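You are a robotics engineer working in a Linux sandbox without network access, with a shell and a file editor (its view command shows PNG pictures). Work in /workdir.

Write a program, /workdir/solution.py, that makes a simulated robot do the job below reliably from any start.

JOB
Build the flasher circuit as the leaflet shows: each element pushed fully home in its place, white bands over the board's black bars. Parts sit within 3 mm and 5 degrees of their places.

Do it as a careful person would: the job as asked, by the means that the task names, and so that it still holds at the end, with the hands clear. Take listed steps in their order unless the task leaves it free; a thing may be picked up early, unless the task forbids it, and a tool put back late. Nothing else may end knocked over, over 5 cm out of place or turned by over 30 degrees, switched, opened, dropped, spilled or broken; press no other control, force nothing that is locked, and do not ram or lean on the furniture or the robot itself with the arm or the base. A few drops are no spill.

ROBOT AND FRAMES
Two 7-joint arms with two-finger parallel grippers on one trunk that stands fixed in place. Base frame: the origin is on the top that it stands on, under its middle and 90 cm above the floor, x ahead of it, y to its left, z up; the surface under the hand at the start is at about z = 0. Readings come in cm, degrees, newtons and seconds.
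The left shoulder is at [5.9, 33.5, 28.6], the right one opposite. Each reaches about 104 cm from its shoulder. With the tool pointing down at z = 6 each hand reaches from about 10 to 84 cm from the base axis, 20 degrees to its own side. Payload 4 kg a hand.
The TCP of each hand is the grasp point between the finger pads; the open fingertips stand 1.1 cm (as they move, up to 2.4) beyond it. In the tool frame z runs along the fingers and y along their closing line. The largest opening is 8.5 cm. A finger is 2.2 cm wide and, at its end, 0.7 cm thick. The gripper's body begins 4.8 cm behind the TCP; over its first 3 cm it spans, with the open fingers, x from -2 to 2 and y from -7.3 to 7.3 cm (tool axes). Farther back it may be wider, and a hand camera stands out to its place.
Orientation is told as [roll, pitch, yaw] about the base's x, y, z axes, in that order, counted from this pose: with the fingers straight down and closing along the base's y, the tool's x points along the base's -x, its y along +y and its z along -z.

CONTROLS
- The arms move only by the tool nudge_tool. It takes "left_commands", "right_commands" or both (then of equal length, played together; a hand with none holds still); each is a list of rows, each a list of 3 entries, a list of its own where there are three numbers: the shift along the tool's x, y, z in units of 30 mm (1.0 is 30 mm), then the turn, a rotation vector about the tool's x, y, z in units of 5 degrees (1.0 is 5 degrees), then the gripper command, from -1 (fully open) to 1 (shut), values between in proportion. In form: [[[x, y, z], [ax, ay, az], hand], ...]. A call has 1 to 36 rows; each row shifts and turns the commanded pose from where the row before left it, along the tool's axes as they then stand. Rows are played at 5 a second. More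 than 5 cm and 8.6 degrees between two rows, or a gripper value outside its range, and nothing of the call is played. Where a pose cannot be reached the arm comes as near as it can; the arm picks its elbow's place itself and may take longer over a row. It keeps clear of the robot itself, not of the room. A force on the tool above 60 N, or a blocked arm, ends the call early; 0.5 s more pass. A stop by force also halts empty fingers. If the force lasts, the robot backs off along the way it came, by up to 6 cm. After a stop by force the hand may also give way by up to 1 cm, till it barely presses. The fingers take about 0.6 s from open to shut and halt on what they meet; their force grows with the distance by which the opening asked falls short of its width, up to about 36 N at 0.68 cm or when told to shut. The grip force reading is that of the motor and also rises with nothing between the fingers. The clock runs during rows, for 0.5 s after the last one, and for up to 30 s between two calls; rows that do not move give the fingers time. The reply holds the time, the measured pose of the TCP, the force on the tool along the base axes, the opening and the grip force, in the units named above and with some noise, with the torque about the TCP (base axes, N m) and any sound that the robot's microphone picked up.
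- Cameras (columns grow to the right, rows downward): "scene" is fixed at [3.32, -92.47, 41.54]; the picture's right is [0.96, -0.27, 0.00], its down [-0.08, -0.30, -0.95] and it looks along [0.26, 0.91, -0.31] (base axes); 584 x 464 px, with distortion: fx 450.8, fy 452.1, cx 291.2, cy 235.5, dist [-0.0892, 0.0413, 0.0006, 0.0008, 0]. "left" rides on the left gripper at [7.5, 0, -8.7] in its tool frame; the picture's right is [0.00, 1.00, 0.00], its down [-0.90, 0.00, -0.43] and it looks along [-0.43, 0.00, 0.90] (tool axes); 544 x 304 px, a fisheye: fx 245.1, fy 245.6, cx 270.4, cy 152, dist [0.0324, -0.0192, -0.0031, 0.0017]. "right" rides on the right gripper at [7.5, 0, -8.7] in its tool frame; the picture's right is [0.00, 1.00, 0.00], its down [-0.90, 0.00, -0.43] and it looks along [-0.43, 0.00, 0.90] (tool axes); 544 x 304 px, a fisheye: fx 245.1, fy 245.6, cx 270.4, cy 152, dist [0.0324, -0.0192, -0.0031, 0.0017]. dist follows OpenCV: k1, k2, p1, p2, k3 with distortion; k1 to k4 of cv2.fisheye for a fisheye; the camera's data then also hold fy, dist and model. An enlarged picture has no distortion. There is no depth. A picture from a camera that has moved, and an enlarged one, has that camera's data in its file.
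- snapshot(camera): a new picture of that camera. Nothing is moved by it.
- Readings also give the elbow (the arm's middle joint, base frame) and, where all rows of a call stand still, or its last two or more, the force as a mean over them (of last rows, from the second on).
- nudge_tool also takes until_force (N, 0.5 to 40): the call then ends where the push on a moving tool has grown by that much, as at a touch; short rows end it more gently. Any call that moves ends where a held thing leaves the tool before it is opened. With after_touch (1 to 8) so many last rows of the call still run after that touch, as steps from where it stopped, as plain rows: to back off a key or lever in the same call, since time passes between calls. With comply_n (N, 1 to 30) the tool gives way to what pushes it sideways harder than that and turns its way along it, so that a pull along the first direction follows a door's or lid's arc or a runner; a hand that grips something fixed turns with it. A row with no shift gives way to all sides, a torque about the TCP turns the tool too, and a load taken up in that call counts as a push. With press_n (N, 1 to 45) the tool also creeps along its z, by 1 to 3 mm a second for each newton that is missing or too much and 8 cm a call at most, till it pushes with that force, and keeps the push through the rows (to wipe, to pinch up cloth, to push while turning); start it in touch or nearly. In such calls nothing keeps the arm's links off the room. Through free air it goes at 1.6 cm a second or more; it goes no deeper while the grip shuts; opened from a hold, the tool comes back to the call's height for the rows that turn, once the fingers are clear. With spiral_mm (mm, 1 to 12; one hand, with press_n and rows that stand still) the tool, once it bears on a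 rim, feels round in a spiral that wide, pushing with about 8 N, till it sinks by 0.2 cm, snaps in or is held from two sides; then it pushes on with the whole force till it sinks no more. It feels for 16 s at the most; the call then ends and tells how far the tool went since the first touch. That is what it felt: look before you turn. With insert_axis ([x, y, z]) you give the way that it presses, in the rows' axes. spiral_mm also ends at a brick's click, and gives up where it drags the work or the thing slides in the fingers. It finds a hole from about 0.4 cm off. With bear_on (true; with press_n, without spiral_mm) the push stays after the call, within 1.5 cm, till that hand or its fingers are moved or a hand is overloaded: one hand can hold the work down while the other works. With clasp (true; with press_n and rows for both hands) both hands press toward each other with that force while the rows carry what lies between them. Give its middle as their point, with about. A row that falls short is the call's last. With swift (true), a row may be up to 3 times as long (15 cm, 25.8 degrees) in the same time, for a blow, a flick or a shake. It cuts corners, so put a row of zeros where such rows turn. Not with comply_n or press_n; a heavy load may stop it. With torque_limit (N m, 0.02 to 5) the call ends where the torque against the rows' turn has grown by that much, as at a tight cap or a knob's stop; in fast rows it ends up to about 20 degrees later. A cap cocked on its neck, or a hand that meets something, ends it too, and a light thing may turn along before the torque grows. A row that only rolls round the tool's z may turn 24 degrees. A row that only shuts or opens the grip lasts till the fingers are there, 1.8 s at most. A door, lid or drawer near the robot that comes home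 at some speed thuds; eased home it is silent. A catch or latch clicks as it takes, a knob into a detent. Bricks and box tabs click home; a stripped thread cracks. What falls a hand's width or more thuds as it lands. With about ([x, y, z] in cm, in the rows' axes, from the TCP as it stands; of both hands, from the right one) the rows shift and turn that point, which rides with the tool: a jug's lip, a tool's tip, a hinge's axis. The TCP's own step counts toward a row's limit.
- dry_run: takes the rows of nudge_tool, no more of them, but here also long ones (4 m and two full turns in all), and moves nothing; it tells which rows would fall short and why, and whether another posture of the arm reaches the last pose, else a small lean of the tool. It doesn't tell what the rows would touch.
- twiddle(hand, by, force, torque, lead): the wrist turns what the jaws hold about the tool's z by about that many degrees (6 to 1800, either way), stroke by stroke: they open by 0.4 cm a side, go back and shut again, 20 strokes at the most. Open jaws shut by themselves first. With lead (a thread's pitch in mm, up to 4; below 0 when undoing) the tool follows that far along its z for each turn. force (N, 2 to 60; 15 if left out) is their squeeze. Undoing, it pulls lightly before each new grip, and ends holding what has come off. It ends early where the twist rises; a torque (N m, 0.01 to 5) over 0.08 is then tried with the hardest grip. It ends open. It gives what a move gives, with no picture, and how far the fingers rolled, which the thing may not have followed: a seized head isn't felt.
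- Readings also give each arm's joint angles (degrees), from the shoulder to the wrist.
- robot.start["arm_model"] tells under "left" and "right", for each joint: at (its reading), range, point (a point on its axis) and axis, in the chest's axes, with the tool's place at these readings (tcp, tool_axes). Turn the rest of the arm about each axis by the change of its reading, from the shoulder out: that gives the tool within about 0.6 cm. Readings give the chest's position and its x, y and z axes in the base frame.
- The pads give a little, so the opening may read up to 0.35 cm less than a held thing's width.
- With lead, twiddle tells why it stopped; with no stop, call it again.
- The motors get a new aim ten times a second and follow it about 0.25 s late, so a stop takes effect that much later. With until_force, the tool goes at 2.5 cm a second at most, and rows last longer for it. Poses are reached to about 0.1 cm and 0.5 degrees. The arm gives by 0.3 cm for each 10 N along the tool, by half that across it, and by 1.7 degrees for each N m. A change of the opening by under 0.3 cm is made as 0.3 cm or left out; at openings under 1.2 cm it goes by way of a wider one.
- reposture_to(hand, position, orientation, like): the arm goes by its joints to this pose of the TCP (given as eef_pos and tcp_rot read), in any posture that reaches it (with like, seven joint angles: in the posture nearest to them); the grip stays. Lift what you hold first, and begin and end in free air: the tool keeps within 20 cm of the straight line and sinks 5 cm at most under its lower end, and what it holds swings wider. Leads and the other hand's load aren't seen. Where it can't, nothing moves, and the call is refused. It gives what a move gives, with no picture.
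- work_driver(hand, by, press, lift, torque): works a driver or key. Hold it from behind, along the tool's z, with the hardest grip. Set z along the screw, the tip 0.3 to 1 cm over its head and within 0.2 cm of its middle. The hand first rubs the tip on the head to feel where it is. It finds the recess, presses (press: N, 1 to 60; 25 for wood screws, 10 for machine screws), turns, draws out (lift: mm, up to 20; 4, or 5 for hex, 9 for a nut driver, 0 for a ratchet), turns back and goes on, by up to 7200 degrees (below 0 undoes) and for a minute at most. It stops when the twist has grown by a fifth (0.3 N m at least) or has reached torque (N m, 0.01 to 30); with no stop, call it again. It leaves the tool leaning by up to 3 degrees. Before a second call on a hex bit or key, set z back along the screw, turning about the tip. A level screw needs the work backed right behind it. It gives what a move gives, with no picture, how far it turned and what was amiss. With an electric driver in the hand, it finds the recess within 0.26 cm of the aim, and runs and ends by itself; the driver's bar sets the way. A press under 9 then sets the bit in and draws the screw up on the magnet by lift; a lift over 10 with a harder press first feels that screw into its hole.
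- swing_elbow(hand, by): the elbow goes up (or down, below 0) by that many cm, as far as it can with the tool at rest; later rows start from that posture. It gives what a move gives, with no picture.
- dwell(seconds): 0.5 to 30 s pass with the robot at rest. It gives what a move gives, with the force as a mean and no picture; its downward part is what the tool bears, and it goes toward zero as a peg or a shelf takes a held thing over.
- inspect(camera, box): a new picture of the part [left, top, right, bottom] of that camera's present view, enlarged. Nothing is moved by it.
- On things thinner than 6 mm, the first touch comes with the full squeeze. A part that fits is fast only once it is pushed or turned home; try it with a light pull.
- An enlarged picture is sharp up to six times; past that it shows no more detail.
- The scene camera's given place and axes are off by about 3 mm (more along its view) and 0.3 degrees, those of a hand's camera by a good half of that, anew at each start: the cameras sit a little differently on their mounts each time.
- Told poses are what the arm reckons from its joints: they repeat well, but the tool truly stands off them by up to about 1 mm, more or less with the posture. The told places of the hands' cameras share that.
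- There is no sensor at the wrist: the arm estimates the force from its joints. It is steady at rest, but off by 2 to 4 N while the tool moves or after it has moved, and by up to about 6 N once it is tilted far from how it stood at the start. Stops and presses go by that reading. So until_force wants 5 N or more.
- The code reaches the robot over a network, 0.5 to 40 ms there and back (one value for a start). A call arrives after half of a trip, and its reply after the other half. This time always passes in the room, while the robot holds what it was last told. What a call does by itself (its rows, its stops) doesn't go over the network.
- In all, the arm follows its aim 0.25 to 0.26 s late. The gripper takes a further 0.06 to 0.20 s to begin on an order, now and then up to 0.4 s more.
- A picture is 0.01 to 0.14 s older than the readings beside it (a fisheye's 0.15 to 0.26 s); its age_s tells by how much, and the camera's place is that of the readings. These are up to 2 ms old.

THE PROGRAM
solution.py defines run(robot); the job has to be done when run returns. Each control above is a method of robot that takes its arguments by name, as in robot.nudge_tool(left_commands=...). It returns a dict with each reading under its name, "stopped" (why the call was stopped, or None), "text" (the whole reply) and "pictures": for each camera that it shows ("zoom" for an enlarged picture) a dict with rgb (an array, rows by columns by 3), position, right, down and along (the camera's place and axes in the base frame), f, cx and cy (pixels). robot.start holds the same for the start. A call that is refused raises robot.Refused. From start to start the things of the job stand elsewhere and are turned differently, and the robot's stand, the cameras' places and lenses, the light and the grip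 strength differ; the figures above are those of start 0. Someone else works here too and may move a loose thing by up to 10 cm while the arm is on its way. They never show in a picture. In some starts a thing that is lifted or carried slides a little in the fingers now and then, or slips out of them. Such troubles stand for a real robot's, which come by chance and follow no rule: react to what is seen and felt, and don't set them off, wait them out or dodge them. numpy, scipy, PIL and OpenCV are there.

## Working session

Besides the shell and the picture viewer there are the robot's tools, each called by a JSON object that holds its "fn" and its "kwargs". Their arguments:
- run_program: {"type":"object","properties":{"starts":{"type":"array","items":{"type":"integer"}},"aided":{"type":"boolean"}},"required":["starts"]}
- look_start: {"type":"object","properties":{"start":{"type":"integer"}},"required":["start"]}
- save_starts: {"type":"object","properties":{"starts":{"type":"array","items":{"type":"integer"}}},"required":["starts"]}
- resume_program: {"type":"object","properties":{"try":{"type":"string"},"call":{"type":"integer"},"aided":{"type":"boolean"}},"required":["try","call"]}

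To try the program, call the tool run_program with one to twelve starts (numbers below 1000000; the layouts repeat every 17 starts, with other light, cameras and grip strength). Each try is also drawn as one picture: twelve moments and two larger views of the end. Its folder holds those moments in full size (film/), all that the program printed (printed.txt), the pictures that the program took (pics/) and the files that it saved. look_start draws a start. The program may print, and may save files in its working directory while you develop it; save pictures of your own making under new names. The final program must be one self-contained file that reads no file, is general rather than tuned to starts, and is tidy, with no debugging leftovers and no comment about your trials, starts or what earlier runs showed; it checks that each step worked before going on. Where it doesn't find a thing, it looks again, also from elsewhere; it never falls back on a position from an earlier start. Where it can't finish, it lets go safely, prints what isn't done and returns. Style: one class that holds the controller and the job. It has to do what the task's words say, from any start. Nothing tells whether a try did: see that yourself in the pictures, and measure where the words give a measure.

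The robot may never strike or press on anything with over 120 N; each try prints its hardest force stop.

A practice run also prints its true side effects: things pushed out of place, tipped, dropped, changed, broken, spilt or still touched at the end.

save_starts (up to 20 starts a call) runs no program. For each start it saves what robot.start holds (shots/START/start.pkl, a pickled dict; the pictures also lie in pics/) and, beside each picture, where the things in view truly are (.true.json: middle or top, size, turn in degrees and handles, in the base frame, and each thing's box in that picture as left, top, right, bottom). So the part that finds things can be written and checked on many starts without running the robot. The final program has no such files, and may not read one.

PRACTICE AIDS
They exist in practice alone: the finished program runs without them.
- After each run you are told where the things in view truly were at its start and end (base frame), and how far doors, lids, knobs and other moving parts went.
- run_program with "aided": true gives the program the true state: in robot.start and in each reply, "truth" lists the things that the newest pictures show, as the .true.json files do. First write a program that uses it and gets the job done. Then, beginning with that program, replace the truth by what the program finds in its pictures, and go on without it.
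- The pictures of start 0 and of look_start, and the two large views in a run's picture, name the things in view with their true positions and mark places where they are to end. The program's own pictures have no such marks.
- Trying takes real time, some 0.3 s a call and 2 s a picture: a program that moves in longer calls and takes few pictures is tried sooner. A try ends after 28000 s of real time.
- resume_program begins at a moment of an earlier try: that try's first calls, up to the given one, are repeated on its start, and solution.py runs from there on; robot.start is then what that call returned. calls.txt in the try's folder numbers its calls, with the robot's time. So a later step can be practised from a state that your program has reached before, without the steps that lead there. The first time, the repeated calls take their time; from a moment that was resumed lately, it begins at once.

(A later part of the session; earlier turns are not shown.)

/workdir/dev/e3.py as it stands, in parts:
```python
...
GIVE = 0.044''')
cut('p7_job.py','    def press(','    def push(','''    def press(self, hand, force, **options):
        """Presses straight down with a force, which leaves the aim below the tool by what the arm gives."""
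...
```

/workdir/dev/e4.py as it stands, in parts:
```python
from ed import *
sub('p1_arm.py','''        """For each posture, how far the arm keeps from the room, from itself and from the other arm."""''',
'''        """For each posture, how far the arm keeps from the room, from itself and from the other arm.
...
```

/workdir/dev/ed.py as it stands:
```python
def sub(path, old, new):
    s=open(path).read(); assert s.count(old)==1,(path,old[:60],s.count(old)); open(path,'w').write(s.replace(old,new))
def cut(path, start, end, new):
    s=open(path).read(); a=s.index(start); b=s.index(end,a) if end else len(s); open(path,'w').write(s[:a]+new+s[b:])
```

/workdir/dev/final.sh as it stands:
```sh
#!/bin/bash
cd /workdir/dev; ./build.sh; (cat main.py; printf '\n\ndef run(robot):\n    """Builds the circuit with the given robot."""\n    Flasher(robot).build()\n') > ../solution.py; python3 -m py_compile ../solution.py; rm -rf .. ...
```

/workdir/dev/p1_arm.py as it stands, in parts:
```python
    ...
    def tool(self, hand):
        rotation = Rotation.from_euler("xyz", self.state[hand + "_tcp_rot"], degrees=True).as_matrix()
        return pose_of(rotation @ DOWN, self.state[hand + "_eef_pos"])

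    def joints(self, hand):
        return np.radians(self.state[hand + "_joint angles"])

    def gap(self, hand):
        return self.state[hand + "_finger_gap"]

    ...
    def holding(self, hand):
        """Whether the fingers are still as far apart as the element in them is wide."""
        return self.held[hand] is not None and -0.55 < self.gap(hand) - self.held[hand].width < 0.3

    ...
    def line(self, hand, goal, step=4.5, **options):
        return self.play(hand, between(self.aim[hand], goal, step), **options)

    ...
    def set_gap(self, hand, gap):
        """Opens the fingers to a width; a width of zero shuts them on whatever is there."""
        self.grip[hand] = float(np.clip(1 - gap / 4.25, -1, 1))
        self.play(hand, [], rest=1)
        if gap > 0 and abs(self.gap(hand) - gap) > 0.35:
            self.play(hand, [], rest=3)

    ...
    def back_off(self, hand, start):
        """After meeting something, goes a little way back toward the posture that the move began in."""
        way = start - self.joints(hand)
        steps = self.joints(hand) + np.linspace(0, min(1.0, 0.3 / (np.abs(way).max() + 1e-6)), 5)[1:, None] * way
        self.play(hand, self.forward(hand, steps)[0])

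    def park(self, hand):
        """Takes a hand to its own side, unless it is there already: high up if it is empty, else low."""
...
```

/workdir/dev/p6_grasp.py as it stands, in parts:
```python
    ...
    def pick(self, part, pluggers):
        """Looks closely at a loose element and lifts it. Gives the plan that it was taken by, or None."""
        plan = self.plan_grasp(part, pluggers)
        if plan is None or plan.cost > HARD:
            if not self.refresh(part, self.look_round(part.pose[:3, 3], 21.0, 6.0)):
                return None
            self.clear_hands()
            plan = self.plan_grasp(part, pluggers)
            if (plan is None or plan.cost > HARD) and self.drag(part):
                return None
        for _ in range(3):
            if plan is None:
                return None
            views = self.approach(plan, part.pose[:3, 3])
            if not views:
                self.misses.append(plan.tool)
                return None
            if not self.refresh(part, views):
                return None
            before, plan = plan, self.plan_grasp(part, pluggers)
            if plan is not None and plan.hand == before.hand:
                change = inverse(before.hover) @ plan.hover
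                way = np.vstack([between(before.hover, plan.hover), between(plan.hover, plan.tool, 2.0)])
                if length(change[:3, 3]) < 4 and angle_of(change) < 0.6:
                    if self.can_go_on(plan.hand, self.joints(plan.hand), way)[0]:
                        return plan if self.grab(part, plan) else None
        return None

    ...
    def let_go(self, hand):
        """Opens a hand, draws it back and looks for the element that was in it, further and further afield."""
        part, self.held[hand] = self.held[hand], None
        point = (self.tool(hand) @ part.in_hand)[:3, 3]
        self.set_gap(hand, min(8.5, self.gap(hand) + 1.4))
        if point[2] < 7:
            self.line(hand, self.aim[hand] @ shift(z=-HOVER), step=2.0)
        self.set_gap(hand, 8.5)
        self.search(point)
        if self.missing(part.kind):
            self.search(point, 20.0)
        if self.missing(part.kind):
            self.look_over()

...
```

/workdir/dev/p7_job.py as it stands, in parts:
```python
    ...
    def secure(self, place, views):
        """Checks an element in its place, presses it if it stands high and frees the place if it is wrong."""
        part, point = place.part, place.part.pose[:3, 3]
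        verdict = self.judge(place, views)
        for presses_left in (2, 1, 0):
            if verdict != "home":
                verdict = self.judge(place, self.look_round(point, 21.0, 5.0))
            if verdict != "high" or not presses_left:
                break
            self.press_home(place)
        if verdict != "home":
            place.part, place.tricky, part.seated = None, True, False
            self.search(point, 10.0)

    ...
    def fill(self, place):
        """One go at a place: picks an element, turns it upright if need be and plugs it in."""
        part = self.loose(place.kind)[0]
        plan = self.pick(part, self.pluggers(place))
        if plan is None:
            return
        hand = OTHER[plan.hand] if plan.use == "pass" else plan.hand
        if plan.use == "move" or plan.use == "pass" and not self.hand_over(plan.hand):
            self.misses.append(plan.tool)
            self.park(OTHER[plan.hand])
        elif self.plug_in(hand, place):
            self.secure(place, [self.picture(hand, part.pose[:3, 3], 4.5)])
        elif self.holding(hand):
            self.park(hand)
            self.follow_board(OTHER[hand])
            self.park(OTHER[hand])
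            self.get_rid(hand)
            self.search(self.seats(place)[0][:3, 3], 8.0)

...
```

{"fn": "run_program", "kwargs": {"starts": [102,103,105,107,109,110,111,114,115,116,117,118]}}

```text
start 102: the program ran to its end; ended at 1202 s after 739 calls; force stops 0; side effects: none; picture: runs/020_start102/film.png
truly, at the start (base frame, cm): plug-in transistor middle [42.3, 24.5, 2.0], turned -122.0 degrees; plug-in transistor middle [58.6, -33.3, 2.0], turned 161.0 degrees; plug-in capacitor middle [18.4, 28.4, 0.9], turned -51.0 degrees; plug-in capacitor middle [38.9, -36.5, 0.9], turned -82.0 degrees; yellow resistor middle [16.9, 7.2, 0.9], turned -44.0 degrees; yellow resistor middle [48.1, -37.6, 0.9], turned -136.0 degrees; blue resistor middle [54.8, 23.0, 0.9], turned 91.0 degrees; blue resistor middle [17.9, -12.7, 0.9], turned 60.0 degrees; red lamp module middle [16.4, -5.3, 0.9], turned 171.0 degrees; green lamp module middle [16.1, -21.2, 0.9], turned -131.0 degrees; bridging plug middle [24.0, -34.1, 2.2], turned 131.0 degrees; bridging plug middle [49.4, -8.0, 0.9], turned -38.0 degrees; bridging plug middle [9.6, 15.7, 0.9], turned 46.0 degrees; plug-in fuse middle [36.6, 28.3, 0.9], turned -96.0 degrees; plug-in diode middle [51.4, -26.2, 0.9], turned -79.0 degrees; plug-in switch middle [28.5, 30.7, 0.9], turned 22.0 degrees
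truly, at the end (base frame, cm): plug-in transistor middle [29.7, -18.7, 3.0], turned -90.0 degrees; plug-in transistor middle [29.7, 1.5, 3.0], turned -90.0 degrees; plug-in capacitor middle [33.9, -3.6, 3.0], turned -90.0 degrees; plug-in capacitor middle [33.9, -15.6, 3.0], turned 90.0 degrees; yellow resistor middle [36.7, 0.5, 3.0], turned 180.0 degrees; yellow resistor middle [36.7, -19.7, 3.0], turned 0.0 degrees; blue resistor middle [41.1, -11.8, 3.0], turned 0.0 degrees; blue resistor middle [41.1, -7.4, 3.0], turned 180.0 degrees; red lamp module middle [41.1, 0.5, 3.3], turned 180.0 degrees; green lamp module middle [41.1, -19.7, 3.3], turned 180.0 degrees; bridging plug middle [30.5, -7.4, 2.7], turned 180.0 degrees; bridging plug middle [30.5, -11.8, 2.7], turned 0.0 degrees; bridging plug middle [25.9, 4.3, 2.7], turned 90.0 degrees; plug-in fuse middle [32.3, 6.7, 3.0], turned 180.0 degrees; plug-in diode middle [36.7, 6.7, 3.0], turned 0.0 degrees; plug-in switch middle [41.1, 6.7, 3.0], turned 0.0 degrees

start 103: the program ran to its end; ended at 1232 s after 748 calls; force stops 0; side effects: none; picture: runs/020_start103/film.png
truly, at the start (base frame, cm): plug-in transistor middle [57.7, 22.1, 2.0], turned -31.0 degrees; plug-in transistor middle [46.0, -33.4, 2.5], turned 4.0 degrees; plug-in capacitor middle [28.4, 31.7, 0.9], turned -154.0 degrees; plug-in capacitor middle [49.0, -19.3, 0.9], turned 104.0 degrees; yellow resistor middle [49.9, -7.9, 0.9], turned -52.0 degrees; yellow resistor middle [57.2, -36.6, 0.9], turned -165.0 degrees; blue resistor middle [15.6, -2.5, 0.9], turned -106.0 degrees; blue resistor middle [19.7, -9.7, 0.9], turned -2.0 degrees; red lamp module middle [14.4, 24.9, 0.9], turned 100.0 degrees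; green lamp module middle [11.0, -14.7, 0.9], turned -52.0 degrees; bridging plug middle [20.7, -21.6, 0.9], turned -107.0 degrees; bridging plug middle [39.8, -33.9, 2.2], turned 4.0 degrees; bridging plug middle [15.4, 3.7, 0.9], turned 28.0 degrees; plug-in fuse middle [48.7, 27.7, 0.9], turned -89.0 degrees; plug-in diode middle [11.5, -22.4, 0.9], turned -84.0 degrees; plug-in switch middle [48.9, 0.9, 0.9], turned -6.0 degrees
truly, at the end (base frame, cm): plug-in transistor middle [29.7, 1.5, 3.0], turned -90.0 degrees; plug-in transistor middle [29.7, -18.7, 3.0], turned -90.0 degrees; plug-in capacitor middle [33.9, -3.6, 3.0], turned -90.0 degrees; plug-in capacitor middle [33.9, -15.6, 3.0], turned 90.0 degrees; yellow resistor middle [36.7, -19.7, 3.0], turned 0.0 degrees; yellow resistor middle [36.7, 0.5, 3.0], turned 0.0 degrees; blue resistor middle [41.1, -7.4, 3.0], turned 180.0 degrees; blue resistor middle [41.1, -11.8, 3.0], turned 0.0 degrees; red lamp module middle [41.1, 0.5, 3.3], turned 180.0 degrees; green lamp module middle [41.1, -19.7, 3.3], turned 180.0 degrees; bridging plug middle [30.5, -11.8, 2.7], turned 180.0 degrees; bridging plug middle [30.5, -7.4, 2.7], turned 0.0 degrees; bridging plug middle [25.9, 4.3, 2.7], turned 90.0 degrees; plug-in fuse middle [32.3, 6.7, 3.0], turned 180.0 degrees; plug-in diode middle [36.7, 6.7, 3.0], turned 0.0 degrees; plug-in switch middle [41.1, 6.7, 3.0], turned 180.0 degrees

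start 105: the program ran to its end; ended at 1276 s after 781 calls; force stops 0; side effects: none; picture: runs/020_start105/film.png
truly, at the start (base frame, cm): plug-in transistor middle [47.4, 32.2, 2.0], turned 75.0 degrees; plug-in transistor middle [17.6, -27.7, 2.0], turned -171.0 degrees; plug-in capacitor middle [44.2, 25.5, 0.9], turned 37.0 degrees; plug-in capacitor middle [33.1, -27.1, 2.5], turned 0.0 degrees; yellow resistor middle [15.0, 28.4, 0.9], turned 44.0 degrees; yellow resistor middle [18.4, -35.0, 0.9], turned 96.0 degrees; blue resistor middle [16.9, 0.4, 0.9], turned 104.0 degrees; blue resistor middle [53.3, -35.5, 0.9], turned 10.0 degrees; red lamp module middle [12.8, 15.8, 0.9], turned 38.0 degrees; green lamp module middle [42.9, -36.7, 0.9], turned 86.0 degrees; bridging plug middle [15.5, -19.5, 0.9], turned -72.0 degrees; bridging plug middle [34.2, -36.4, 0.9], turned -176.0 degrees; bridging plug middle [28.5, 27.4, 0.9], turned 168.0 degrees; plug-in fuse middle [39.1, 13.8, 2.5], turned 2.0 degrees; plug-in diode middle [17.2, -6.9, 0.9], turned -127.0 degrees; plug-in switch middle [45.3, 14.0, 2.5], turned 1.0 degrees
truly, at the end (base frame, cm): plug-in transistor middle [29.7, 1.5, 3.0], turned -90.0 degrees; plug-in transistor middle [29.7, -18.7, 3.0], turned -90.0 degrees; plug-in capacitor middle [33.9, -3.6, 3.0], turned -90.0 degrees; plug-in capacitor middle [33.9, -15.6, 3.0], turned 90.0 degrees; yellow resistor middle [36.7, -19.7, 3.0], turned 0.0 degrees; yellow resistor middle [36.7, 0.5, 3.0], turned 0.0 degrees; blue resistor middle [41.1, -11.8, 3.0], turned 180.0 degrees; blue resistor middle [41.1, -7.4, 3.0], turned 0.0 degrees; red lamp module middle [41.1, 0.5, 3.3], turned 180.0 degrees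; green lamp module middle [41.1, -19.7, 3.3], turned 180.0 degrees; bridging plug middle [30.5, -11.8, 2.7], turned 180.0 degrees; bridging plug middle [30.5, -7.4, 2.7], turned 0.0 degrees; bridging plug middle [25.9, 4.3, 2.7], turned 90.0 degrees; plug-in fuse middle [32.3, 6.7, 3.0], turned 0.0 degrees; plug-in diode middle [36.7, 6.7, 3.0], turned 0.0 degrees; plug-in switch middle [41.1, 6.7, 3.0], turned 0.0 degrees

start 107: the program ran to its end; ended at 1647 s after 964 calls; force stops 0; side effects: none; picture: runs/020_start107/film.png
truly, at the start (base frame, cm): plug-in transistor middle [45.5, 34.3, 2.5], turned 0.0 degrees; plug-in transistor middle [56.3, -16.5, 2.0], turned 93.0 degrees; plug-in capacitor middle [39.5, 39.2, 0.9], turned 160.0 degrees; plug-in capacitor middle [29.6, -21.7, 0.9], turned -173.0 degrees; yellow resistor middle [11.7, 24.8, 0.9], turned 26.0 degrees; yellow resistor middle [48.7, 17.1, 0.9], turned 119.0 degrees; blue resistor middle [14.7, 31.3, 0.9], turned 85.0 degrees; blue resistor middle [50.7, 1.2, 0.9], turned -94.0 degrees; red lamp module middle [38.4, 47.2, 0.9], turned -136.0 degrees; green lamp module middle [17.6, -20.3, 0.9], turned -74.0 degrees; bridging plug middle [16.4, 3.0, 0.9], turned -63.0 degrees; bridging plug middle [44.9, -22.2, 0.9], turned -172.0 degrees; bridging plug middle [32.3, 39.7, 0.9], turned -36.0 degrees; plug-in fuse middle [50.3, 23.9, 0.9], turned 174.0 degrees; plug-in diode middle [50.2, -4.4, 0.9], turned -81.0 degrees; plug-in switch middle [56.9, 39.8, 0.9], turned 108.0 degrees
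truly, at the end (base frame, cm): plug-in transistor middle [29.7, -3.7, 3.0], turned -90.0 degrees; plug-in transistor middle [29.7, 16.5, 3.0], turned -90.0 degrees; plug-in capacitor middle [33.9, 11.4, 3.0], turned -90.0 degrees; plug-in capacitor middle [33.9, -0.6, 3.0], turned 90.0 degrees; yellow resistor middle [36.7, -4.6, 3.0], turned 0.0 degrees; yellow resistor middle [36.7, 15.6, 3.0], turned -180.0 degrees; blue resistor middle [41.1, 7.6, 3.0], turned 0.0 degrees; blue resistor middle [41.1, 3.2, 3.0], turned -180.0 degrees; red lamp module middle [41.1, 15.6, 3.3], turned -180.0 degrees; green lamp module middle [41.1, -4.6, 3.3], turned -180.0 degrees; bridging plug middle [30.5, 3.2, 2.7], turned 0.0 degrees; bridging plug middle [30.5, 7.6, 2.7], turned -180.0 degrees; bridging plug middle [25.9, 19.3, 2.7], turned -90.0 degrees; plug-in fuse middle [32.3, 21.7, 3.0], turned -180.0 degrees; plug-in diode middle [36.7, 21.7, 3.0], turned 0.0 degrees; plug-in switch middle [41.1, 21.7, 3.0], turned -180.0 degrees

start 109: the program ran to its end; ended at 1470 s after 870 calls; force stops 0; side effects: none; picture: runs/020_start109/film.png
truly, at the start (base frame, cm): plug-in transistor middle [23.2, 28.5, 2.0], turned -68.0 degrees; plug-in transistor middle [45.5, -32.3, 2.5], turned 0.0 degrees; plug-in capacitor middle [54.4, 24.6, 0.9], turned 106.0 degrees; plug-in capacitor middle [17.2, -33.3, 0.9], turned 143.0 degrees; yellow resistor middle [19.7, 21.8, 0.9], turned 13.0 degrees; yellow resistor middle [19.6, -5.7, 0.9], turned 27.0 degrees; blue resistor middle [49.0, -4.3, 0.9], turned 83.0 degrees; blue resistor middle [37.1, -37.2, 0.9], turned -2.0 degrees; red lamp module middle [12.5, 9.4, 0.9], turned -151.0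 degrees; green lamp module middle [49.7, -20.4, 0.9], turned 65.0 degrees; bridging plug middle [11.4, -11.4, 0.9], turned 52.0 degrees; bridging plug middle [54.9, -33.9, 0.9], turned 28.0 degrees; bridging plug middle [37.6, 27.4, 0.9], turned -49.0 degrees; plug-in fuse middle [13.3, -5.3, 0.9], turned 95.0 degrees; plug-in diode middle [49.7, -12.8, 0.9], turned 19.0 degrees; plug-in switch middle [17.1, 1.4, 0.9], turned -64.0 degrees
truly, at the end (base frame, cm): plug-in transistor middle [29.7, 1.5, 3.0], turned -90.0 degrees; plug-in transistor middle [29.7, -18.7, 3.0], turned -90.0 degrees; plug-in capacitor middle [33.9, -15.6, 3.0], turned 90.0 degrees; plug-in capacitor middle [33.9, -3.6, 3.0], turned -90.0 degrees; yellow resistor middle [36.7, -19.7, 3.0], turned 0.0 degrees; yellow resistor middle [36.7, 0.5, 3.0], turned 180.0 degrees; blue resistor middle [41.1, -11.8, 3.0], turned 0.0 degrees; blue resistor middle [41.1, -7.4, 3.0], turned 0.0 degrees; red lamp module middle [41.1, 0.5, 3.3], turned 180.0 degrees; green lamp module middle [41.1, -19.7, 3.3], turned 180.0 degrees; bridging plug middle [25.9, 4.3, 2.7], turned 90.0 degrees; bridging plug middle [30.5, -11.8, 2.7], turned 0.0 degrees; bridging plug middle [30.5, -7.4, 2.7], turned 180.0 degrees; plug-in fuse middle [32.3, 6.7, 3.0], turned 180.0 degrees; plug-in diode middle [36.7, 6.7, 3.0], turned 0.0 degrees; plug-in switch middle [41.1, 6.7, 3.0], turned 0.0 degrees

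start 110: the program ran to its end; ended at 1295 s after 791 calls; force stops 0; side effects: none; picture: runs/020_start110/film.png
truly, at the start (base frame, cm): plug-in transistor middle [39.1, 50.3, 2.0], turned 166.0 degrees; plug-in transistor middle [43.6, -17.1, 1.9], turned -14.0 degrees; plug-in capacitor middle [48.4, 11.5, 0.9], turned -7.0 degrees; plug-in capacitor middle [58.6, -19.0, 0.9], turned 142.0 degrees; yellow resistor middle [54.9, 47.2, 0.9], turned -100.0 degrees; yellow resistor middle [48.9, -0.9, 0.9], turned 92.0 degrees; blue resistor middle [53.3, 40.5, 0.9], turned -33.0 degrees; blue resistor middle [11.9, -3.2, 0.9], turned -102.0 degrees; red lamp module middle [49.1, 22.3, 0.9], turned -94.0 degrees; green lamp module middle [34.5, -16.8, 0.9], turned -97.0 degrees; bridging plug middle [14.1, 11.0, 0.9], turned -159.0 degrees; bridging plug middle [11.7, -11.2, 0.9], turned 134.0 degrees; bridging plug middle [21.7, 34.3, 0.9], turned -82.0 degrees; plug-in fuse middle [15.5, 36.8, 0.9], turned -17.0 degrees; plug-in diode middle [39.3, -7.1, 2.5], turned 0.0 degrees; plug-in switch middle [32.7, 50.0, 0.9], turned 78.0 degrees
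truly, at the end (base frame, cm): plug-in transistor middle [29.7, 21.5, 3.0], turned -90.0 degrees; plug-in transistor middle [29.7, 1.3, 3.0], turned -90.0 degrees; plug-in capacitor middle [33.9, 4.4, 3.0], turned 90.0 degrees; plug-in capacitor middle [33.9, 16.4, 3.0], turned -90.0 degrees; yellow resistor middle [36.7, 20.5, 3.0], turned 180.0 degrees; yellow resistor middle [36.7, 0.3, 3.0], turned 180.0 degrees; blue resistor middle [41.1, 12.6, 3.0], turned 180.0 degrees; blue resistor middle [41.1, 8.2, 3.0], turned 0.0 degrees; red lamp module middle [41.1, 20.5, 3.3], turned 180.0 degrees; green lamp module middle [41.1, 0.3, 3.3], turned 180.0 degrees; bridging plug middle [30.5, 12.6, 2.7], turned 0.0 degrees; bridging plug middle [25.9, 24.3, 2.7], turned 90.0 degrees; bridging plug middle [30.5, 8.2, 2.7], turned 180.0 degrees; plug-in fuse middle [32.3, 26.7, 3.0], turned 180.0 degrees; plug-in diode middle [36.7, 26.7, 3.0], turned 0.0 degrees; plug-in switch middle [41.1, 26.7, 3.0], turned 180.0 degrees

start 111: the program ran to its end; ended at 1605 s after 898 calls; force stops 0; side effects: none; picture: runs/020_start111/film.png
truly, at the start (base frame, cm): plug-in transistor middle [51.5, 12.3, 1.8], turned 89.0 degrees; plug-in transistor middle [54.4, -33.3, 2.0], turned 96.0 degrees; plug-in capacitor middle [14.3, 3.9, 0.9], turned 66.0 degrees; plug-in capacitor middle [49.6, -20.2, 0.9], turned 62.0 degrees; yellow resistor middle [40.2, 30.0, 0.9], turned 33.0 degrees; yellow resistor middle [16.2, -10.9, 0.9], turned -83.0 degrees; blue resistor middle [21.0, 7.8, 0.9], turned -63.0 degrees; blue resistor middle [41.8, -37.0, 0.9], turned -166.0 degrees; red lamp module middle [56.7, 25.3, 0.9], turned 173.0 degrees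; green lamp module middle [18.0, -36.6, 0.9], turned 32.0 degrees; bridging plug middle [17.3, -27.4, 0.9], turned -61.0 degrees; bridging plug middle [15.1, -17.8, 0.9], turned -116.0 degrees; bridging plug middle [14.3, 24.1, 0.9], turned -144.0 degrees; plug-in fuse middle [18.2, -5.1, 0.9], turned -101.0 degrees; plug-in diode middle [49.1, -10.2, 0.9], turned 146.0 degrees; plug-in switch middle [27.7, 31.2, 0.9], turned 108.0 degrees
truly, at the end (base frame, cm): plug-in transistor middle [29.7, -18.7, 3.0], turned -90.0 degrees; plug-in transistor middle [29.7, 1.5, 3.0], turned -90.0 degrees; plug-in capacitor middle [33.9, -3.6, 3.0], turned -90.0 degrees; plug-in capacitor middle [33.9, -15.6, 3.0], turned 90.0 degrees; yellow resistor middle [36.7, 0.6, 3.0], turned -180.0 degrees; yellow resistor middle [36.8, -19.6, 3.0], turned 0.0 degrees; blue resistor middle [41.1, -7.4, 3.0], turned 0.0 degrees; blue resistor middle [41.1, -11.8, 3.0], turned 0.0 degrees; red lamp module middle [41.1, 0.6, 3.3], turned -180.0 degrees; green lamp module middle [41.1, -19.6, 3.3], turned -180.0 degrees; bridging plug middle [30.5, -11.8, 2.7], turned -180.0 degrees; bridging plug middle [25.9, 4.3, 2.7], turned 90.0 degrees; bridging plug middle [30.5, -7.4, 2.7], turned 0.0 degrees; plug-in fuse middle [32.3, 6.7, 3.0], turned -180.0 degrees; plug-in diode middle [36.7, 6.7, 3.0], turned 0.0 degrees; plug-in switch middle [41.1, 6.7, 3.0], turned 0.0 degrees

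start 114: the program ran to its end; ended at 1323 s after 791 calls; force stops 0; side effects: none; picture: runs/020_start114/film.png
truly, at the start (base frame, cm): plug-in transistor middle [47.1, 42.8, 2.3], turned 48.0 degrees; plug-in transistor middle [47.8, -13.5, 2.5], turned -1.0 degrees; plug-in capacitor middle [57.6, 42.9, 0.9], turned 179.0 degrees; plug-in capacitor middle [53.2, -12.6, 0.9], turned 47.0 degrees; yellow resistor middle [26.6, 45.8, 0.9], turned -31.0 degrees; yellow resistor middle [49.6, 6.7, 0.9], turned -118.0 degrees; blue resistor middle [7.1, 19.0, 0.9], turned 92.0 degrees; blue resistor middle [18.1, 20.8, 0.9], turned 2.0 degrees; red lamp module middle [37.6, 45.6, 0.9], turned -137.0 degrees; green lamp module middle [10.1, -10.3, 0.9], turned -152.0 degrees; bridging plug middle [16.5, -7.7, 0.9], turned 101.0 degrees; bridging plug middle [41.6, -13.4, 2.2], turned -1.0 degrees; bridging plug middle [49.7, 15.5, 0.9], turned 103.0 degrees; plug-in fuse middle [15.3, 41.8, 0.9], turned -87.0 degrees; plug-in diode middle [48.9, -0.5, 0.9], turned 61.0 degrees; plug-in switch middle [31.6, 44.3, 0.9], turned 33.0 degrees
truly, at the end (base frame, cm): plug-in transistor middle [29.7, 21.5, 3.0], turned -90.0 degrees; plug-in transistor middle [29.7, 1.3, 3.0], turned -90.0 degrees; plug-in capacitor middle [33.9, 16.4, 3.0], turned -90.0 degrees; plug-in capacitor middle [33.9, 4.4, 3.0], turned 90.0 degrees; yellow resistor middle [36.7, 20.5, 3.0], turned 180.0 degrees; yellow resistor middle [36.7, 0.3, 3.0], turned 180.0 degrees; blue resistor middle [41.1, 12.6, 3.0], turned 0.0 degrees; blue resistor middle [41.1, 8.2, 3.0], turned 0.0 degrees; red lamp module middle [41.1, 20.5, 3.3], turned 180.0 degrees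; green lamp module middle [41.1, 0.3, 3.3], turned 180.0 degrees; bridging plug middle [25.9, 24.3, 2.7], turned 90.0 degrees; bridging plug middle [30.5, 12.6, 2.7], turned 0.0 degrees; bridging plug middle [30.5, 8.2, 2.7], turned 180.0 degrees; plug-in fuse middle [32.3, 26.7, 3.0], turned 180.0 degrees; plug-in diode middle [36.7, 26.7, 3.0], turned 0.0 degrees; plug-in switch middle [41.1, 26.7, 3.0], turned 180.0 degrees

start 115: the program ran to its end; ended at 1406 s after 829 calls; force stops 0; side effects: none; picture: runs/020_start115/film.png
truly, at the start (base frame, cm): plug-in transistor middle [23.3, 32.3, 2.0], turned -56.0 degrees; plug-in transistor middle [13.6, -19.0, 1.8], turned 38.0 degrees; plug-in capacitor middle [11.8, 24.6, 0.9], turned 71.0 degrees; plug-in capacitor middle [22.9, -31.9, 0.9], turned -9.0 degrees; yellow resistor middle [7.8, 14.9, 0.9], turned -74.0 degrees; yellow resistor middle [45.4, -4.8, 0.9], turned 101.0 degrees; blue resistor middle [11.8, 2.0, 0.9], turned -13.0 degrees; blue resistor middle [47.3, -25.5, 0.9], turned -2.0 degrees; red lamp module middle [12.0, -7.7, 0.9], turned 3.0 degrees; green lamp module middle [54.5, -30.0, 0.9], turned 152.0 degrees; bridging plug middle [45.0, -13.5, 0.9], turned 101.0 degrees; bridging plug middle [31.8, -31.3, 0.9], turned 70.0 degrees; bridging plug middle [42.7, 32.9, 0.9], turned -32.0 degrees; plug-in fuse middle [14.6, 8.8, 0.9], turned 107.0 degrees; plug-in diode middle [44.2, 2.1, 0.9], turned 142.0 degrees; plug-in switch middle [44.5, 13.3, 0.9], turned -28.0 degrees
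truly, at the end (base frame, cm): plug-in transistor middle [24.7, 6.5, 3.0], turned -90.0 degrees; plug-in transistor middle [24.7, -13.7, 3.0], turned -90.0 degrees; plug-in capacitor middle [28.9, -10.6, 3.0], turned 90.0 degrees; plug-in capacitor middle [28.9, 1.4, 3.0], turned -90.0 degrees; yellow resistor middle [31.7, 5.5, 3.0], turned 0.0 degrees; yellow resistor middle [31.7, -14.7, 3.0], turned 180.0 degrees; blue resistor middle [36.1, -6.8, 3.0], turned 180.0 degrees; blue resistor middle [36.1, -2.4, 3.0], turned 180.0 degrees; red lamp module middle [36.1, 5.5, 3.3], turned 180.0 degrees; green lamp module middle [36.1, -14.7, 3.3], turned 180.0 degrees; bridging plug middle [20.9, 9.3, 2.7], turned 90.0 degrees; bridging plug middle [25.5, -6.8, 2.7], turned 180.0 degrees; bridging plug middle [25.5, -2.4, 2.7], turned 180.0 degrees; plug-in fuse middle [27.3, 11.7, 3.0], turned 0.0 degrees; plug-in diode middle [31.7, 11.7, 3.0], turned 0.0 degrees; plug-in switch middle [36.1, 11.7, 3.0], turned 0.0 degrees

start 116: the program ran to its end; ended at 1427 s after 847 calls; force stops 0; side effects: none; picture: runs/020_start116/film.png
truly, at the start (base frame, cm): plug-in transistor middle [19.6, 39.7, 2.0], turned 76.0 degrees; plug-in transistor middle [49.6, 13.8, 2.0], turned 128.0 degrees; plug-in capacitor middle [34.6, 49.9, 0.9], turned 172.0 degrees; plug-in capacitor middle [10.8, 12.0, 0.9], turned -108.0 degrees; yellow resistor middle [12.3, 23.1, 0.9], turned -124.0 degrees; yellow resistor middle [55.0, -13.2, 0.9], turned -68.0 degrees; blue resistor middle [48.8, 46.5, 0.9], turned -90.0 degrees; blue resistor middle [13.5, -9.0, 0.9], turned -160.0 degrees; red lamp module middle [48.9, 21.1, 0.9], turned -126.0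 degrees; green lamp module middle [49.2, -2.5, 0.9], turned 50.0 degrees; bridging plug middle [41.1, -17.2, 0.9], turned -155.0 degrees; bridging plug middle [37.7, -3.8, 1.4], turned 0.0 degrees; bridging plug middle [19.4, 8.0, 0.9], turned 145.0 degrees; plug-in fuse middle [18.9, 26.8, 0.9], turned 75.0 degrees; plug-in diode middle [48.4, 4.1, 0.9], turned -89.0 degrees; plug-in switch middle [48.8, 30.0, 0.9], turned 82.0 degrees
truly, at the end (base frame, cm): plug-in transistor middle [29.7, 1.3, 3.0], turned -90.0 degrees; plug-in transistor middle [29.7, 21.5, 3.0], turned -90.0 degrees; plug-in capacitor middle [33.9, 16.4, 3.0], turned -90.0 degrees; plug-in capacitor middle [33.9, 4.4, 3.0], turned 90.0 degrees; yellow resistor middle [36.7, 0.3, 3.0], turned 0.0 degrees; yellow resistor middle [36.7, 20.5, 3.0], turned 180.0 degrees; blue resistor middle [41.1, 12.6, 3.0], turned 180.0 degrees; blue resistor middle [41.1, 8.2, 3.0], turned 180.0 degrees; red lamp module middle [41.1, 20.5, 3.3], turned 180.0 degrees; green lamp module middle [41.1, 0.3, 3.3], turned 180.0 degrees; bridging plug middle [30.5, 8.2, 2.7], turned 180.0 degrees; bridging plug middle [30.5, 12.6, 2.7], turned 0.0 degrees; bridging plug middle [25.9, 24.3, 2.7], turned 90.0 degrees; plug-in fuse middle [32.3, 26.7, 3.0], turned 180.0 degrees; plug-in diode middle [36.7, 26.7, 3.0], turned 0.0 degrees; plug-in switch middle [41.1, 26.7, 3.0], turned 180.0 degrees

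start 117: the program ran to its end; ended at 1432 s after 855 calls; force stops 0; side effects: none; picture: runs/020_start117/film.png
truly, at the start (base frame, cm): plug-in transistor middle [54.5, 24.7, 2.0], turned 28.0 degrees; plug-in transistor middle [27.2, -37.1, 2.2], turned -161.0 degrees; plug-in capacitor middle [51.0, 11.6, 0.9], turned -25.0 degrees; plug-in capacitor middle [15.2, -11.6, 0.9], turned -101.0 degrees; yellow resistor middle [34.2, 24.3, 0.9], turned -101.0 degrees; yellow resistor middle [49.7, -3.9, 0.9], turned 119.0 degrees; blue resistor middle [14.6, 0.1, 0.9], turned -173.0 degrees; blue resistor middle [35.2, -36.8, 0.9], turned -21.0 degrees; red lamp module middle [28.9, 30.2, 0.9], turned 44.0 degrees; green lamp module middle [19.4, -18.6, 0.9], turned -22.0 degrees; bridging plug middle [52.5, -31.6, 0.9], turned -87.0 degrees; bridging plug middle [50.9, -23.3, 0.9], turned -88.0 degrees; bridging plug middle [20.1, 4.4, 0.9], turned 108.0 degrees; plug-in fuse middle [16.4, 12.1, 0.9], turned -40.0 degrees; plug-in diode middle [38.2, -26.9, 2.5], turned -1.0 degrees; plug-in switch middle [42.2, 27.4, 0.9], turned -113.0 degrees
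truly, at the end (base frame, cm): plug-in transistor middle [29.7, 1.5, 3.0], turned -90.0 degrees; plug-in transistor middle [29.7, -18.7, 3.0], turned -90.0 degrees; plug-in capacitor middle [33.9, -15.6, 3.0], turned 90.0 degrees; plug-in capacitor middle [33.9, -3.6, 3.0], turned -90.0 degrees; yellow resistor middle [36.7, -19.6, 3.0], turned 0.0 degrees; yellow resistor middle [36.7, 0.6, 3.0], turned -180.0 degrees; blue resistor middle [41.1, -7.4, 3.0], turned -180.0 degrees; blue resistor middle [41.1, -11.8, 3.0], turned 0.0 degrees; red lamp module middle [41.1, 0.6, 3.3], turned -180.0 degrees; green lamp module middle [41.1, -19.6, 3.3], turned -180.0 degrees; bridging plug middle [30.5, -7.4, 2.7], turned 0.0 degrees; bridging plug middle [30.5, -11.8, 2.7], turned -180.0 degrees; bridging plug middle [25.9, 4.3, 2.7], turned 90.0 degrees; plug-in fuse middle [32.3, 6.7, 3.0], turned 0.0 degrees; plug-in diode middle [36.7, 6.7, 3.0], turned 0.0 degrees; plug-in switch middle [41.1, 6.7, 3.0], turned -180.0 degrees

start 118: the program ran to its end; ended at 1313 s after 798 calls; force stops 0; side effects: none; picture: runs/020_start118/film.png
truly, at the start (base frame, cm): plug-in transistor middle [38.8, 27.2, 2.0], turned -85.0 degrees; plug-in transistor middle [49.6, -20.6, 2.0], turned -10.0 degrees; plug-in capacitor middle [51.1, 25.8, 0.9], turned -72.0 degrees; plug-in capacitor middle [20.5, -18.0, 0.9], turned 113.0 degrees; yellow resistor middle [44.7, 30.1, 0.9], turned -1.0 degrees; yellow resistor middle [16.8, -3.0, 0.9], turned -150.0 degrees; blue resistor middle [31.9, 33.6, 0.9], turned -45.0 degrees; blue resistor middle [15.1, -26.2, 0.9], turned 165.0 degrees; red lamp module middle [48.5, 6.5, 0.9], turned -129.0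 degrees; green lamp module middle [54.8, -32.0, 0.9], turned -126.0 degrees; bridging plug middle [26.9, -27.1, 2.2], turned 0.0 degrees; bridging plug middle [21.7, -33.3, 0.9], turned -169.0 degrees; bridging plug middle [14.7, 15.2, 0.9], turned 12.0 degrees; plug-in fuse middle [52.2, 16.4, 0.9], turned -105.0 degrees; plug-in diode middle [39.3, -27.1, 2.5], turned 0.0 degrees; plug-in switch middle [58.9, 20.4, 0.9], turned -172.0 degrees
truly, at the end (base frame, cm): plug-in transistor middle [29.7, -18.7, 3.0], turned -90.0 degrees; plug-in transistor middle [29.7, 1.5, 3.0], turned -90.0 degrees; plug-in capacitor middle [33.9, -3.6, 3.0], turned -90.0 degrees; plug-in capacitor middle [33.9, -15.6, 3.0], turned 90.0 degrees; yellow resistor middle [36.7, -19.7, 3.0], turned 0.0 degrees; yellow resistor middle [36.7, 0.5, 3.0], turned 0.0 degrees; blue resistor middle [41.1, -7.4, 3.0], turned 0.0 degrees; blue resistor middle [41.1, -11.8, 3.0], turned 0.0 degrees; red lamp module middle [41.1, 0.5, 3.3], turned 180.0 degrees; green lamp module middle [41.1, -19.7, 3.3], turned 180.0 degrees; bridging plug middle [30.5, -7.4, 2.7], turned 0.0 degrees; bridging plug middle [25.9, 4.3, 2.7], turned 90.0 degrees; bridging plug middle [30.5, -11.8, 2.7], turned 0.0 degrees; plug-in fuse middle [32.3, 6.7, 3.0], turned 180.0 degrees; plug-in diode middle [36.7, 6.7, 3.0], turned 0.0 degrees; plug-in switch middle [41.1, 6.7, 3.0], turned 0.0 degrees
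```

```bash
cd /workdir/runs; ls 020_start107; head -5 020_start107/calls.txt | cut -c1-300; for d in 020_*; do echo "$d printed=[$(cat $d/printed.txt | head -3 | tr '\n' ' ')] slip $(grep -c 'left the tool' $d/calls.txt) thud $(grep -ci thud $d/calls.txt) leant $(grep -c leant $d/calls.txt) snap $(grep -c snap $d/calls.txt)"; done; ls 020_start107/film
```

```text
calls.txt
film
film.png
pics
printed.txt
solution.py
1 5.7 s nudge_tool
2 7.3 s nudge_tool
3 7.3 s inspect
4 9.5 s nudge_tool
5 9.5 s inspect
020_start102 printed=[] slip 0 thud 0 leant 0 snap 0
020_start103 printed=[] slip 0 thud 0 leant 0 snap 0
020_start105 printed=[] slip 0 thud 0 leant 0 snap 0
020_start107 printed=[] slip 0 thud 0 leant 0 snap 0
020_start109 printed=[] slip 0 thud 0 leant 0 snap 0
020_start110 printed=[] slip 0 thud 0 leant 0 snap 0
020_start111 printed=[] slip 0 thud 0 leant 0 snap 0
020_start114 printed=[] slip 0 thud 0 leant 0 snap 0
020_start115 printed=[] slip 0 thud 0 leant 0 snap 0
020_start116 printed=[] slip 0 thud 0 leant 0 snap 0
020_start117 printed=[] slip 0 thud 0 leant 0 snap 0
020_start118 printed=[] slip 0 thud 0 leant 0 snap 0
00_0s.png
01_53s.png
02_108s.png
03_174s.png
04_285s.png
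05_395s.png
06_608s.png
07_793s.png
08_975s.png
09_1203s.png
10_1405s.png
11_1647s.png
```

View /workdir/runs/020_start107/film.png

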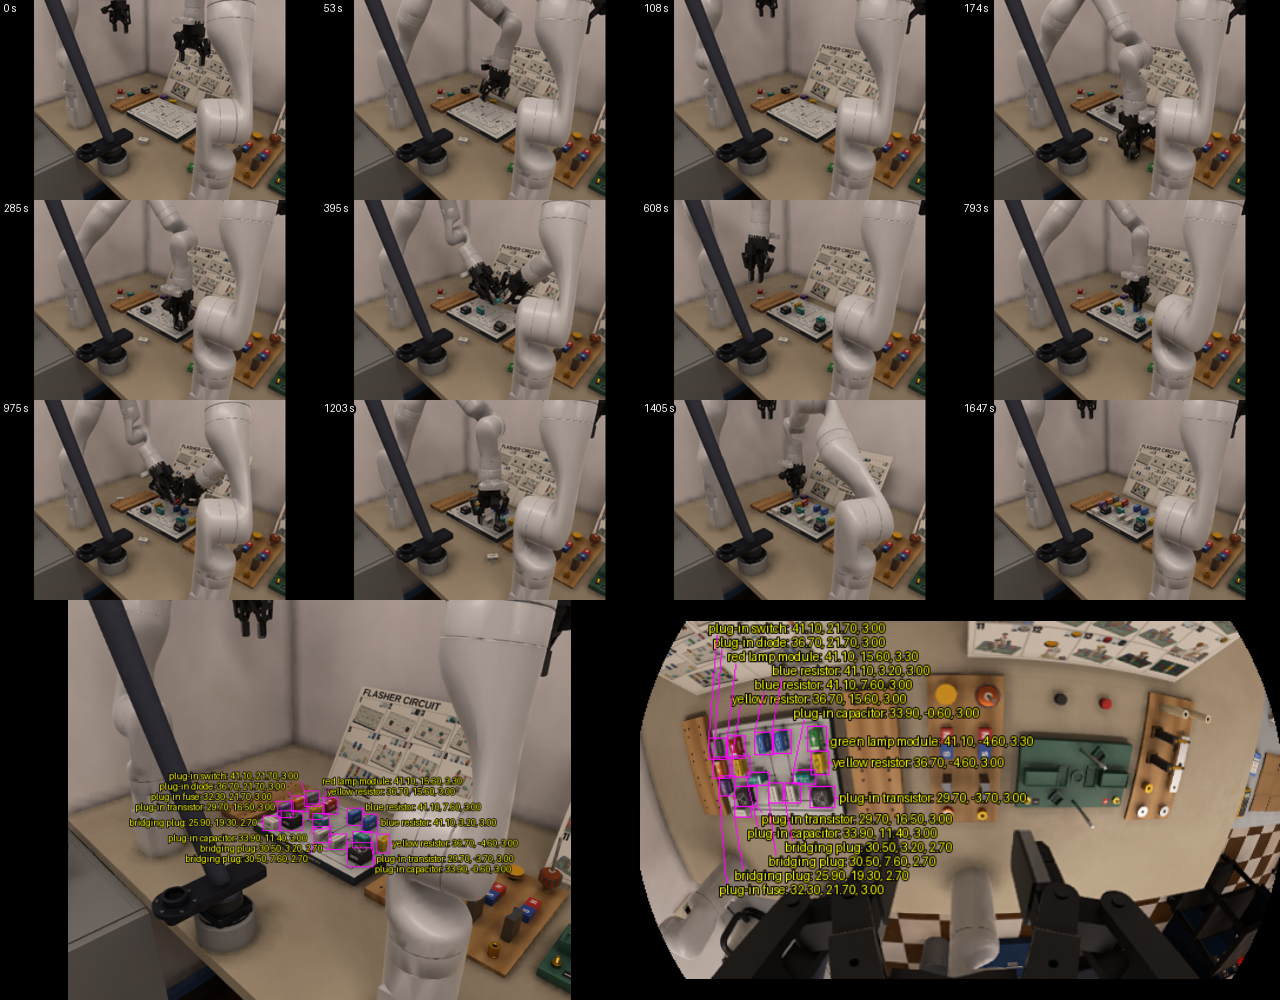

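```bash
cd /workdir/runs; python3 - <<'EOF'
import glob, cv2, numpy as np
tiles=[]
for d in ['020_start107','020_start111','020_start115']:
    p=sorted(glob.glob(d+'/pics/*.png'), key=lambda f:int(f.split('/')[-1].split('_')[0]))
    print(d,len(p),p[-6:])
    tiles.append(np.hstack([cv2.resize(cv2.imread(f),(520,520)) for f in (p[-6],p[-4],p[-2])]))
cv2.imwrite('/tmp/end_views.png',np.vstack(tiles))
EOF
```

```text
020_start107 197 ['020_start107/pics/1012_zoom.png', '020_start107/pics/1014_zoom.png', '020_start107/pics/1016_zoom.png', '020_start107/pics/1019_zoom.png', '020_start107/pics/1023_zoom.png', '020_start107/pics/1025_zoom.png']
020_start111 186 ['020_start111/pics/945_zoom.png', '020_start111/pics/947_zoom.png', '020_start111/pics/949_zoom.png', '020_start111/pics/952_zoom.png', '020_start111/pics/954_zoom.png', '020_start111/pics/957_zoom.png']
020_start115 160 ['020_start115/pics/876_zoom.png', '020_start115/pics/878_zoom.png', '020_start115/pics/880_zoom.png', '020_start115/pics/883_zoom.png', '020_start115/pics/885_zoom.png', '020_start115/pics/887_zoom.png']
```

View /tmp/end_views.png

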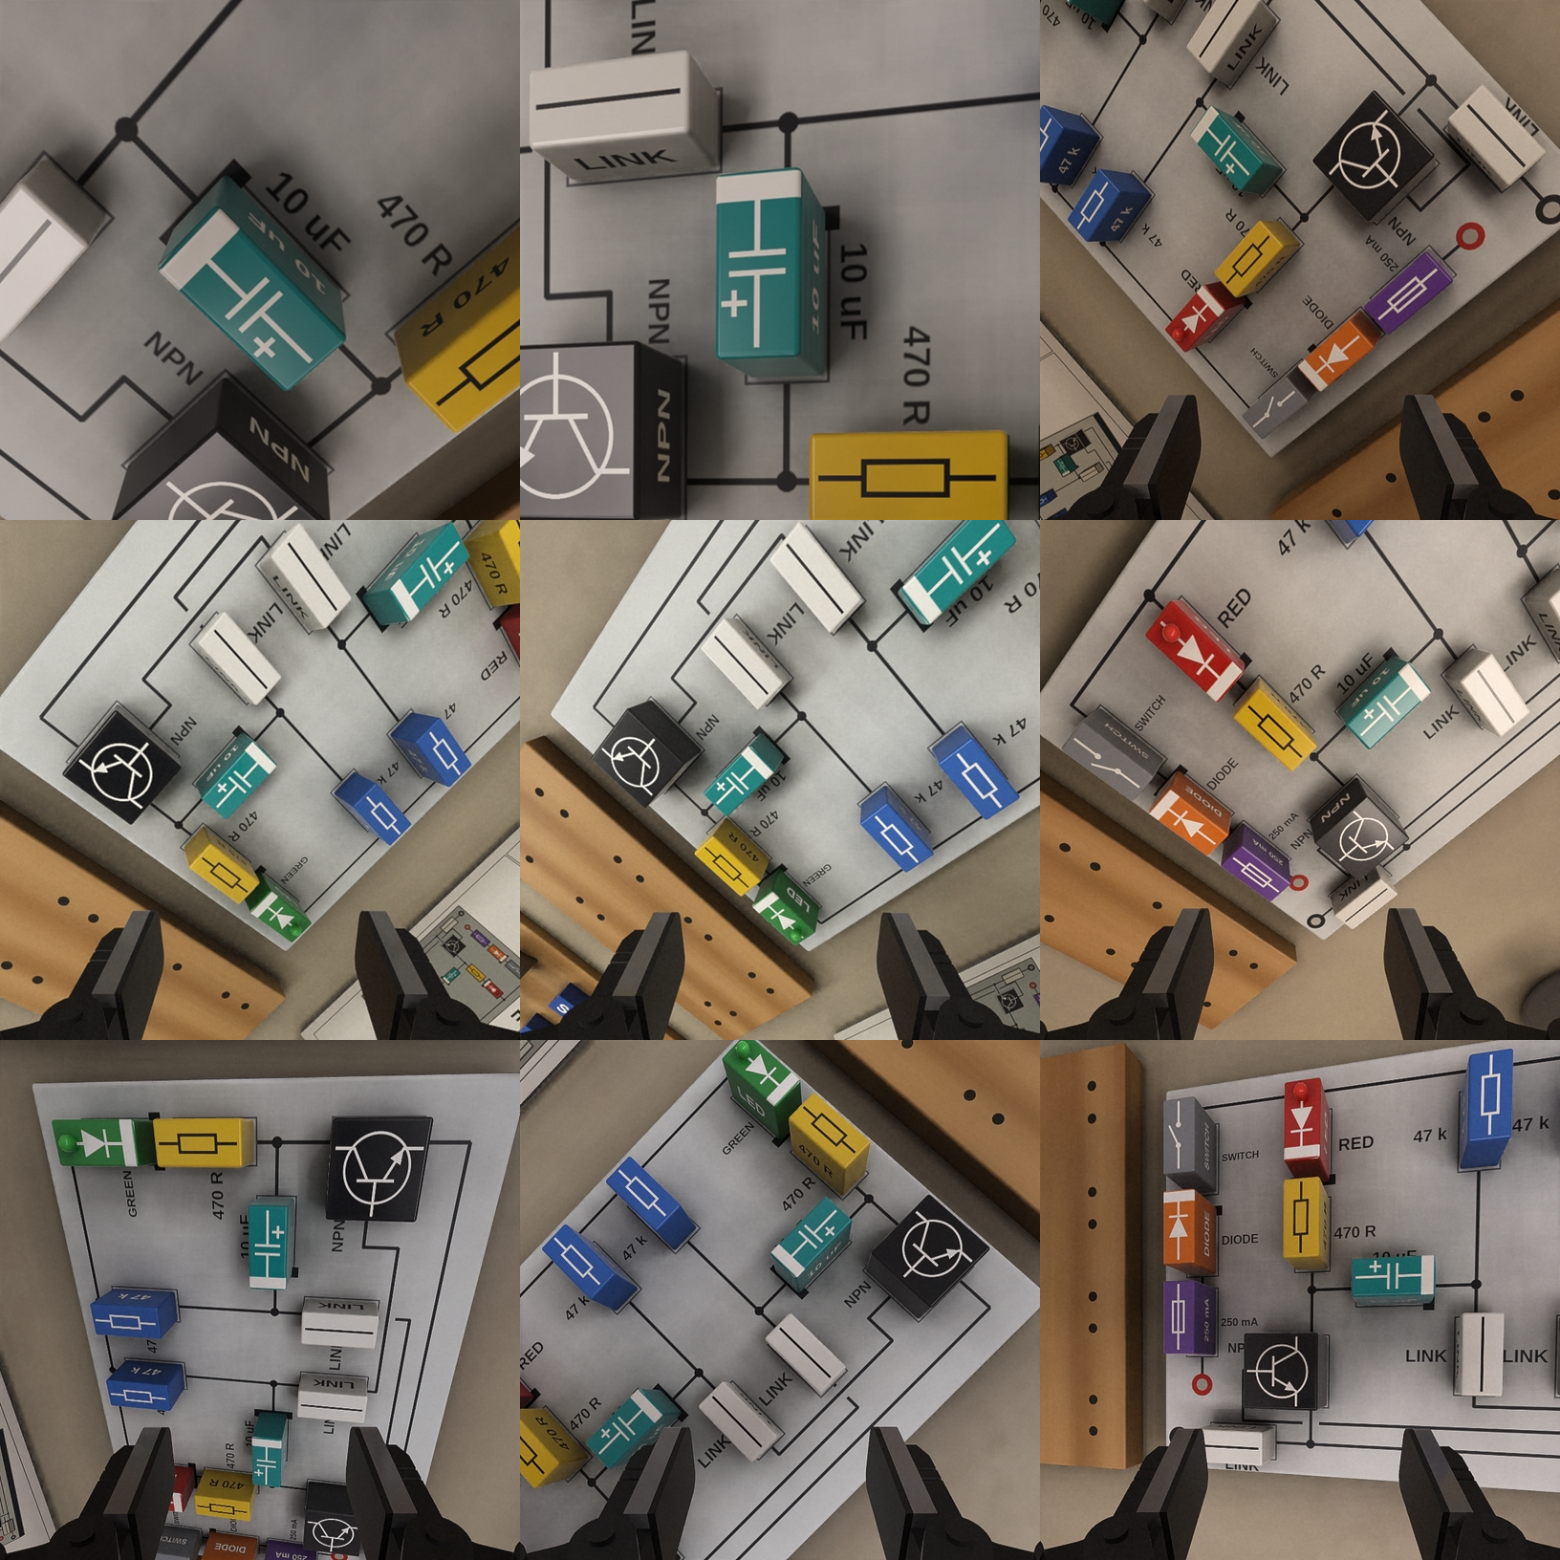

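```bash
cd /workdir/dev; cat > /tmp/edit3.py <<'EOF'
import sys; sys.path.insert(0, '/workdir/dev')
from ed import *
sub('p1_arm.py', '''        way = start - self.joints(hand)
''', '''        print("The %s arm met something and backs off." % hand)
        way = start - self.joints(hand)
''')
sub('p6_grasp.py', '''        self.misses.append(plan.tool)
        self.line(hand, plan.hover, step=2.0)
''', '''        print("The %s hand missed the %s and tries again." % (hand, part.kind))
        self.misses.append(plan.tool)
        self.line(hand, plan.hover, step=2.0)
''')
sub('p6_grasp.py', '''        point = (self.tool(hand) @ part.in_hand)[:3, 3]
        self.set_gap(hand, min(8.5, self.gap(hand) + 1.4))
''', '''        point = (self.tool(hand) @ part.in_hand)[:3, 3]
        if self.gap(hand) < 0.25:
            print("The %s slipped out of the %s hand and is looked for." % (part.kind, hand))
        self.set_gap(hand, min(8.5, self.gap(hand) + 1.4))
''')
sub('p7_job.py', '''        if verdict != "home":
            place.part, place.tricky''', '''        if verdict != "home":
            print("The %s is not home (%s) and is set anew." % (part.kind, verdict))
            place.part, place.tricky''')
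sub('p7_job.py', '''        elif self.holding(hand):
            self.park(hand)
''', '''        elif self.holding(hand):
            print("The %s did not go in and is put down for another go." % part.kind)
            self.park(hand)
''')
EOF
python3 /tmp/edit3.py; ./final.sh; awk 'length>120' ../solution.py; diff final_020.py ../solution.py; cp ../solution.py final_021.py
```

```text
551a552
>         print("The %s arm met something and backs off." % hand)
1500a1502
>         print("The %s hand missed the %s and tries again." % (hand, part.kind))
1585a1588,1589
>         if self.gap(hand) < 0.25:
>             print("The %s slipped out of the %s hand and is looked for." % (part.kind, hand))
1909a1914
>             print("The %s is not home (%s) and is set anew." % (part.kind, verdict))
1951a1957
>             print("The %s did not go in and is put down for another go." % part.kind)
```

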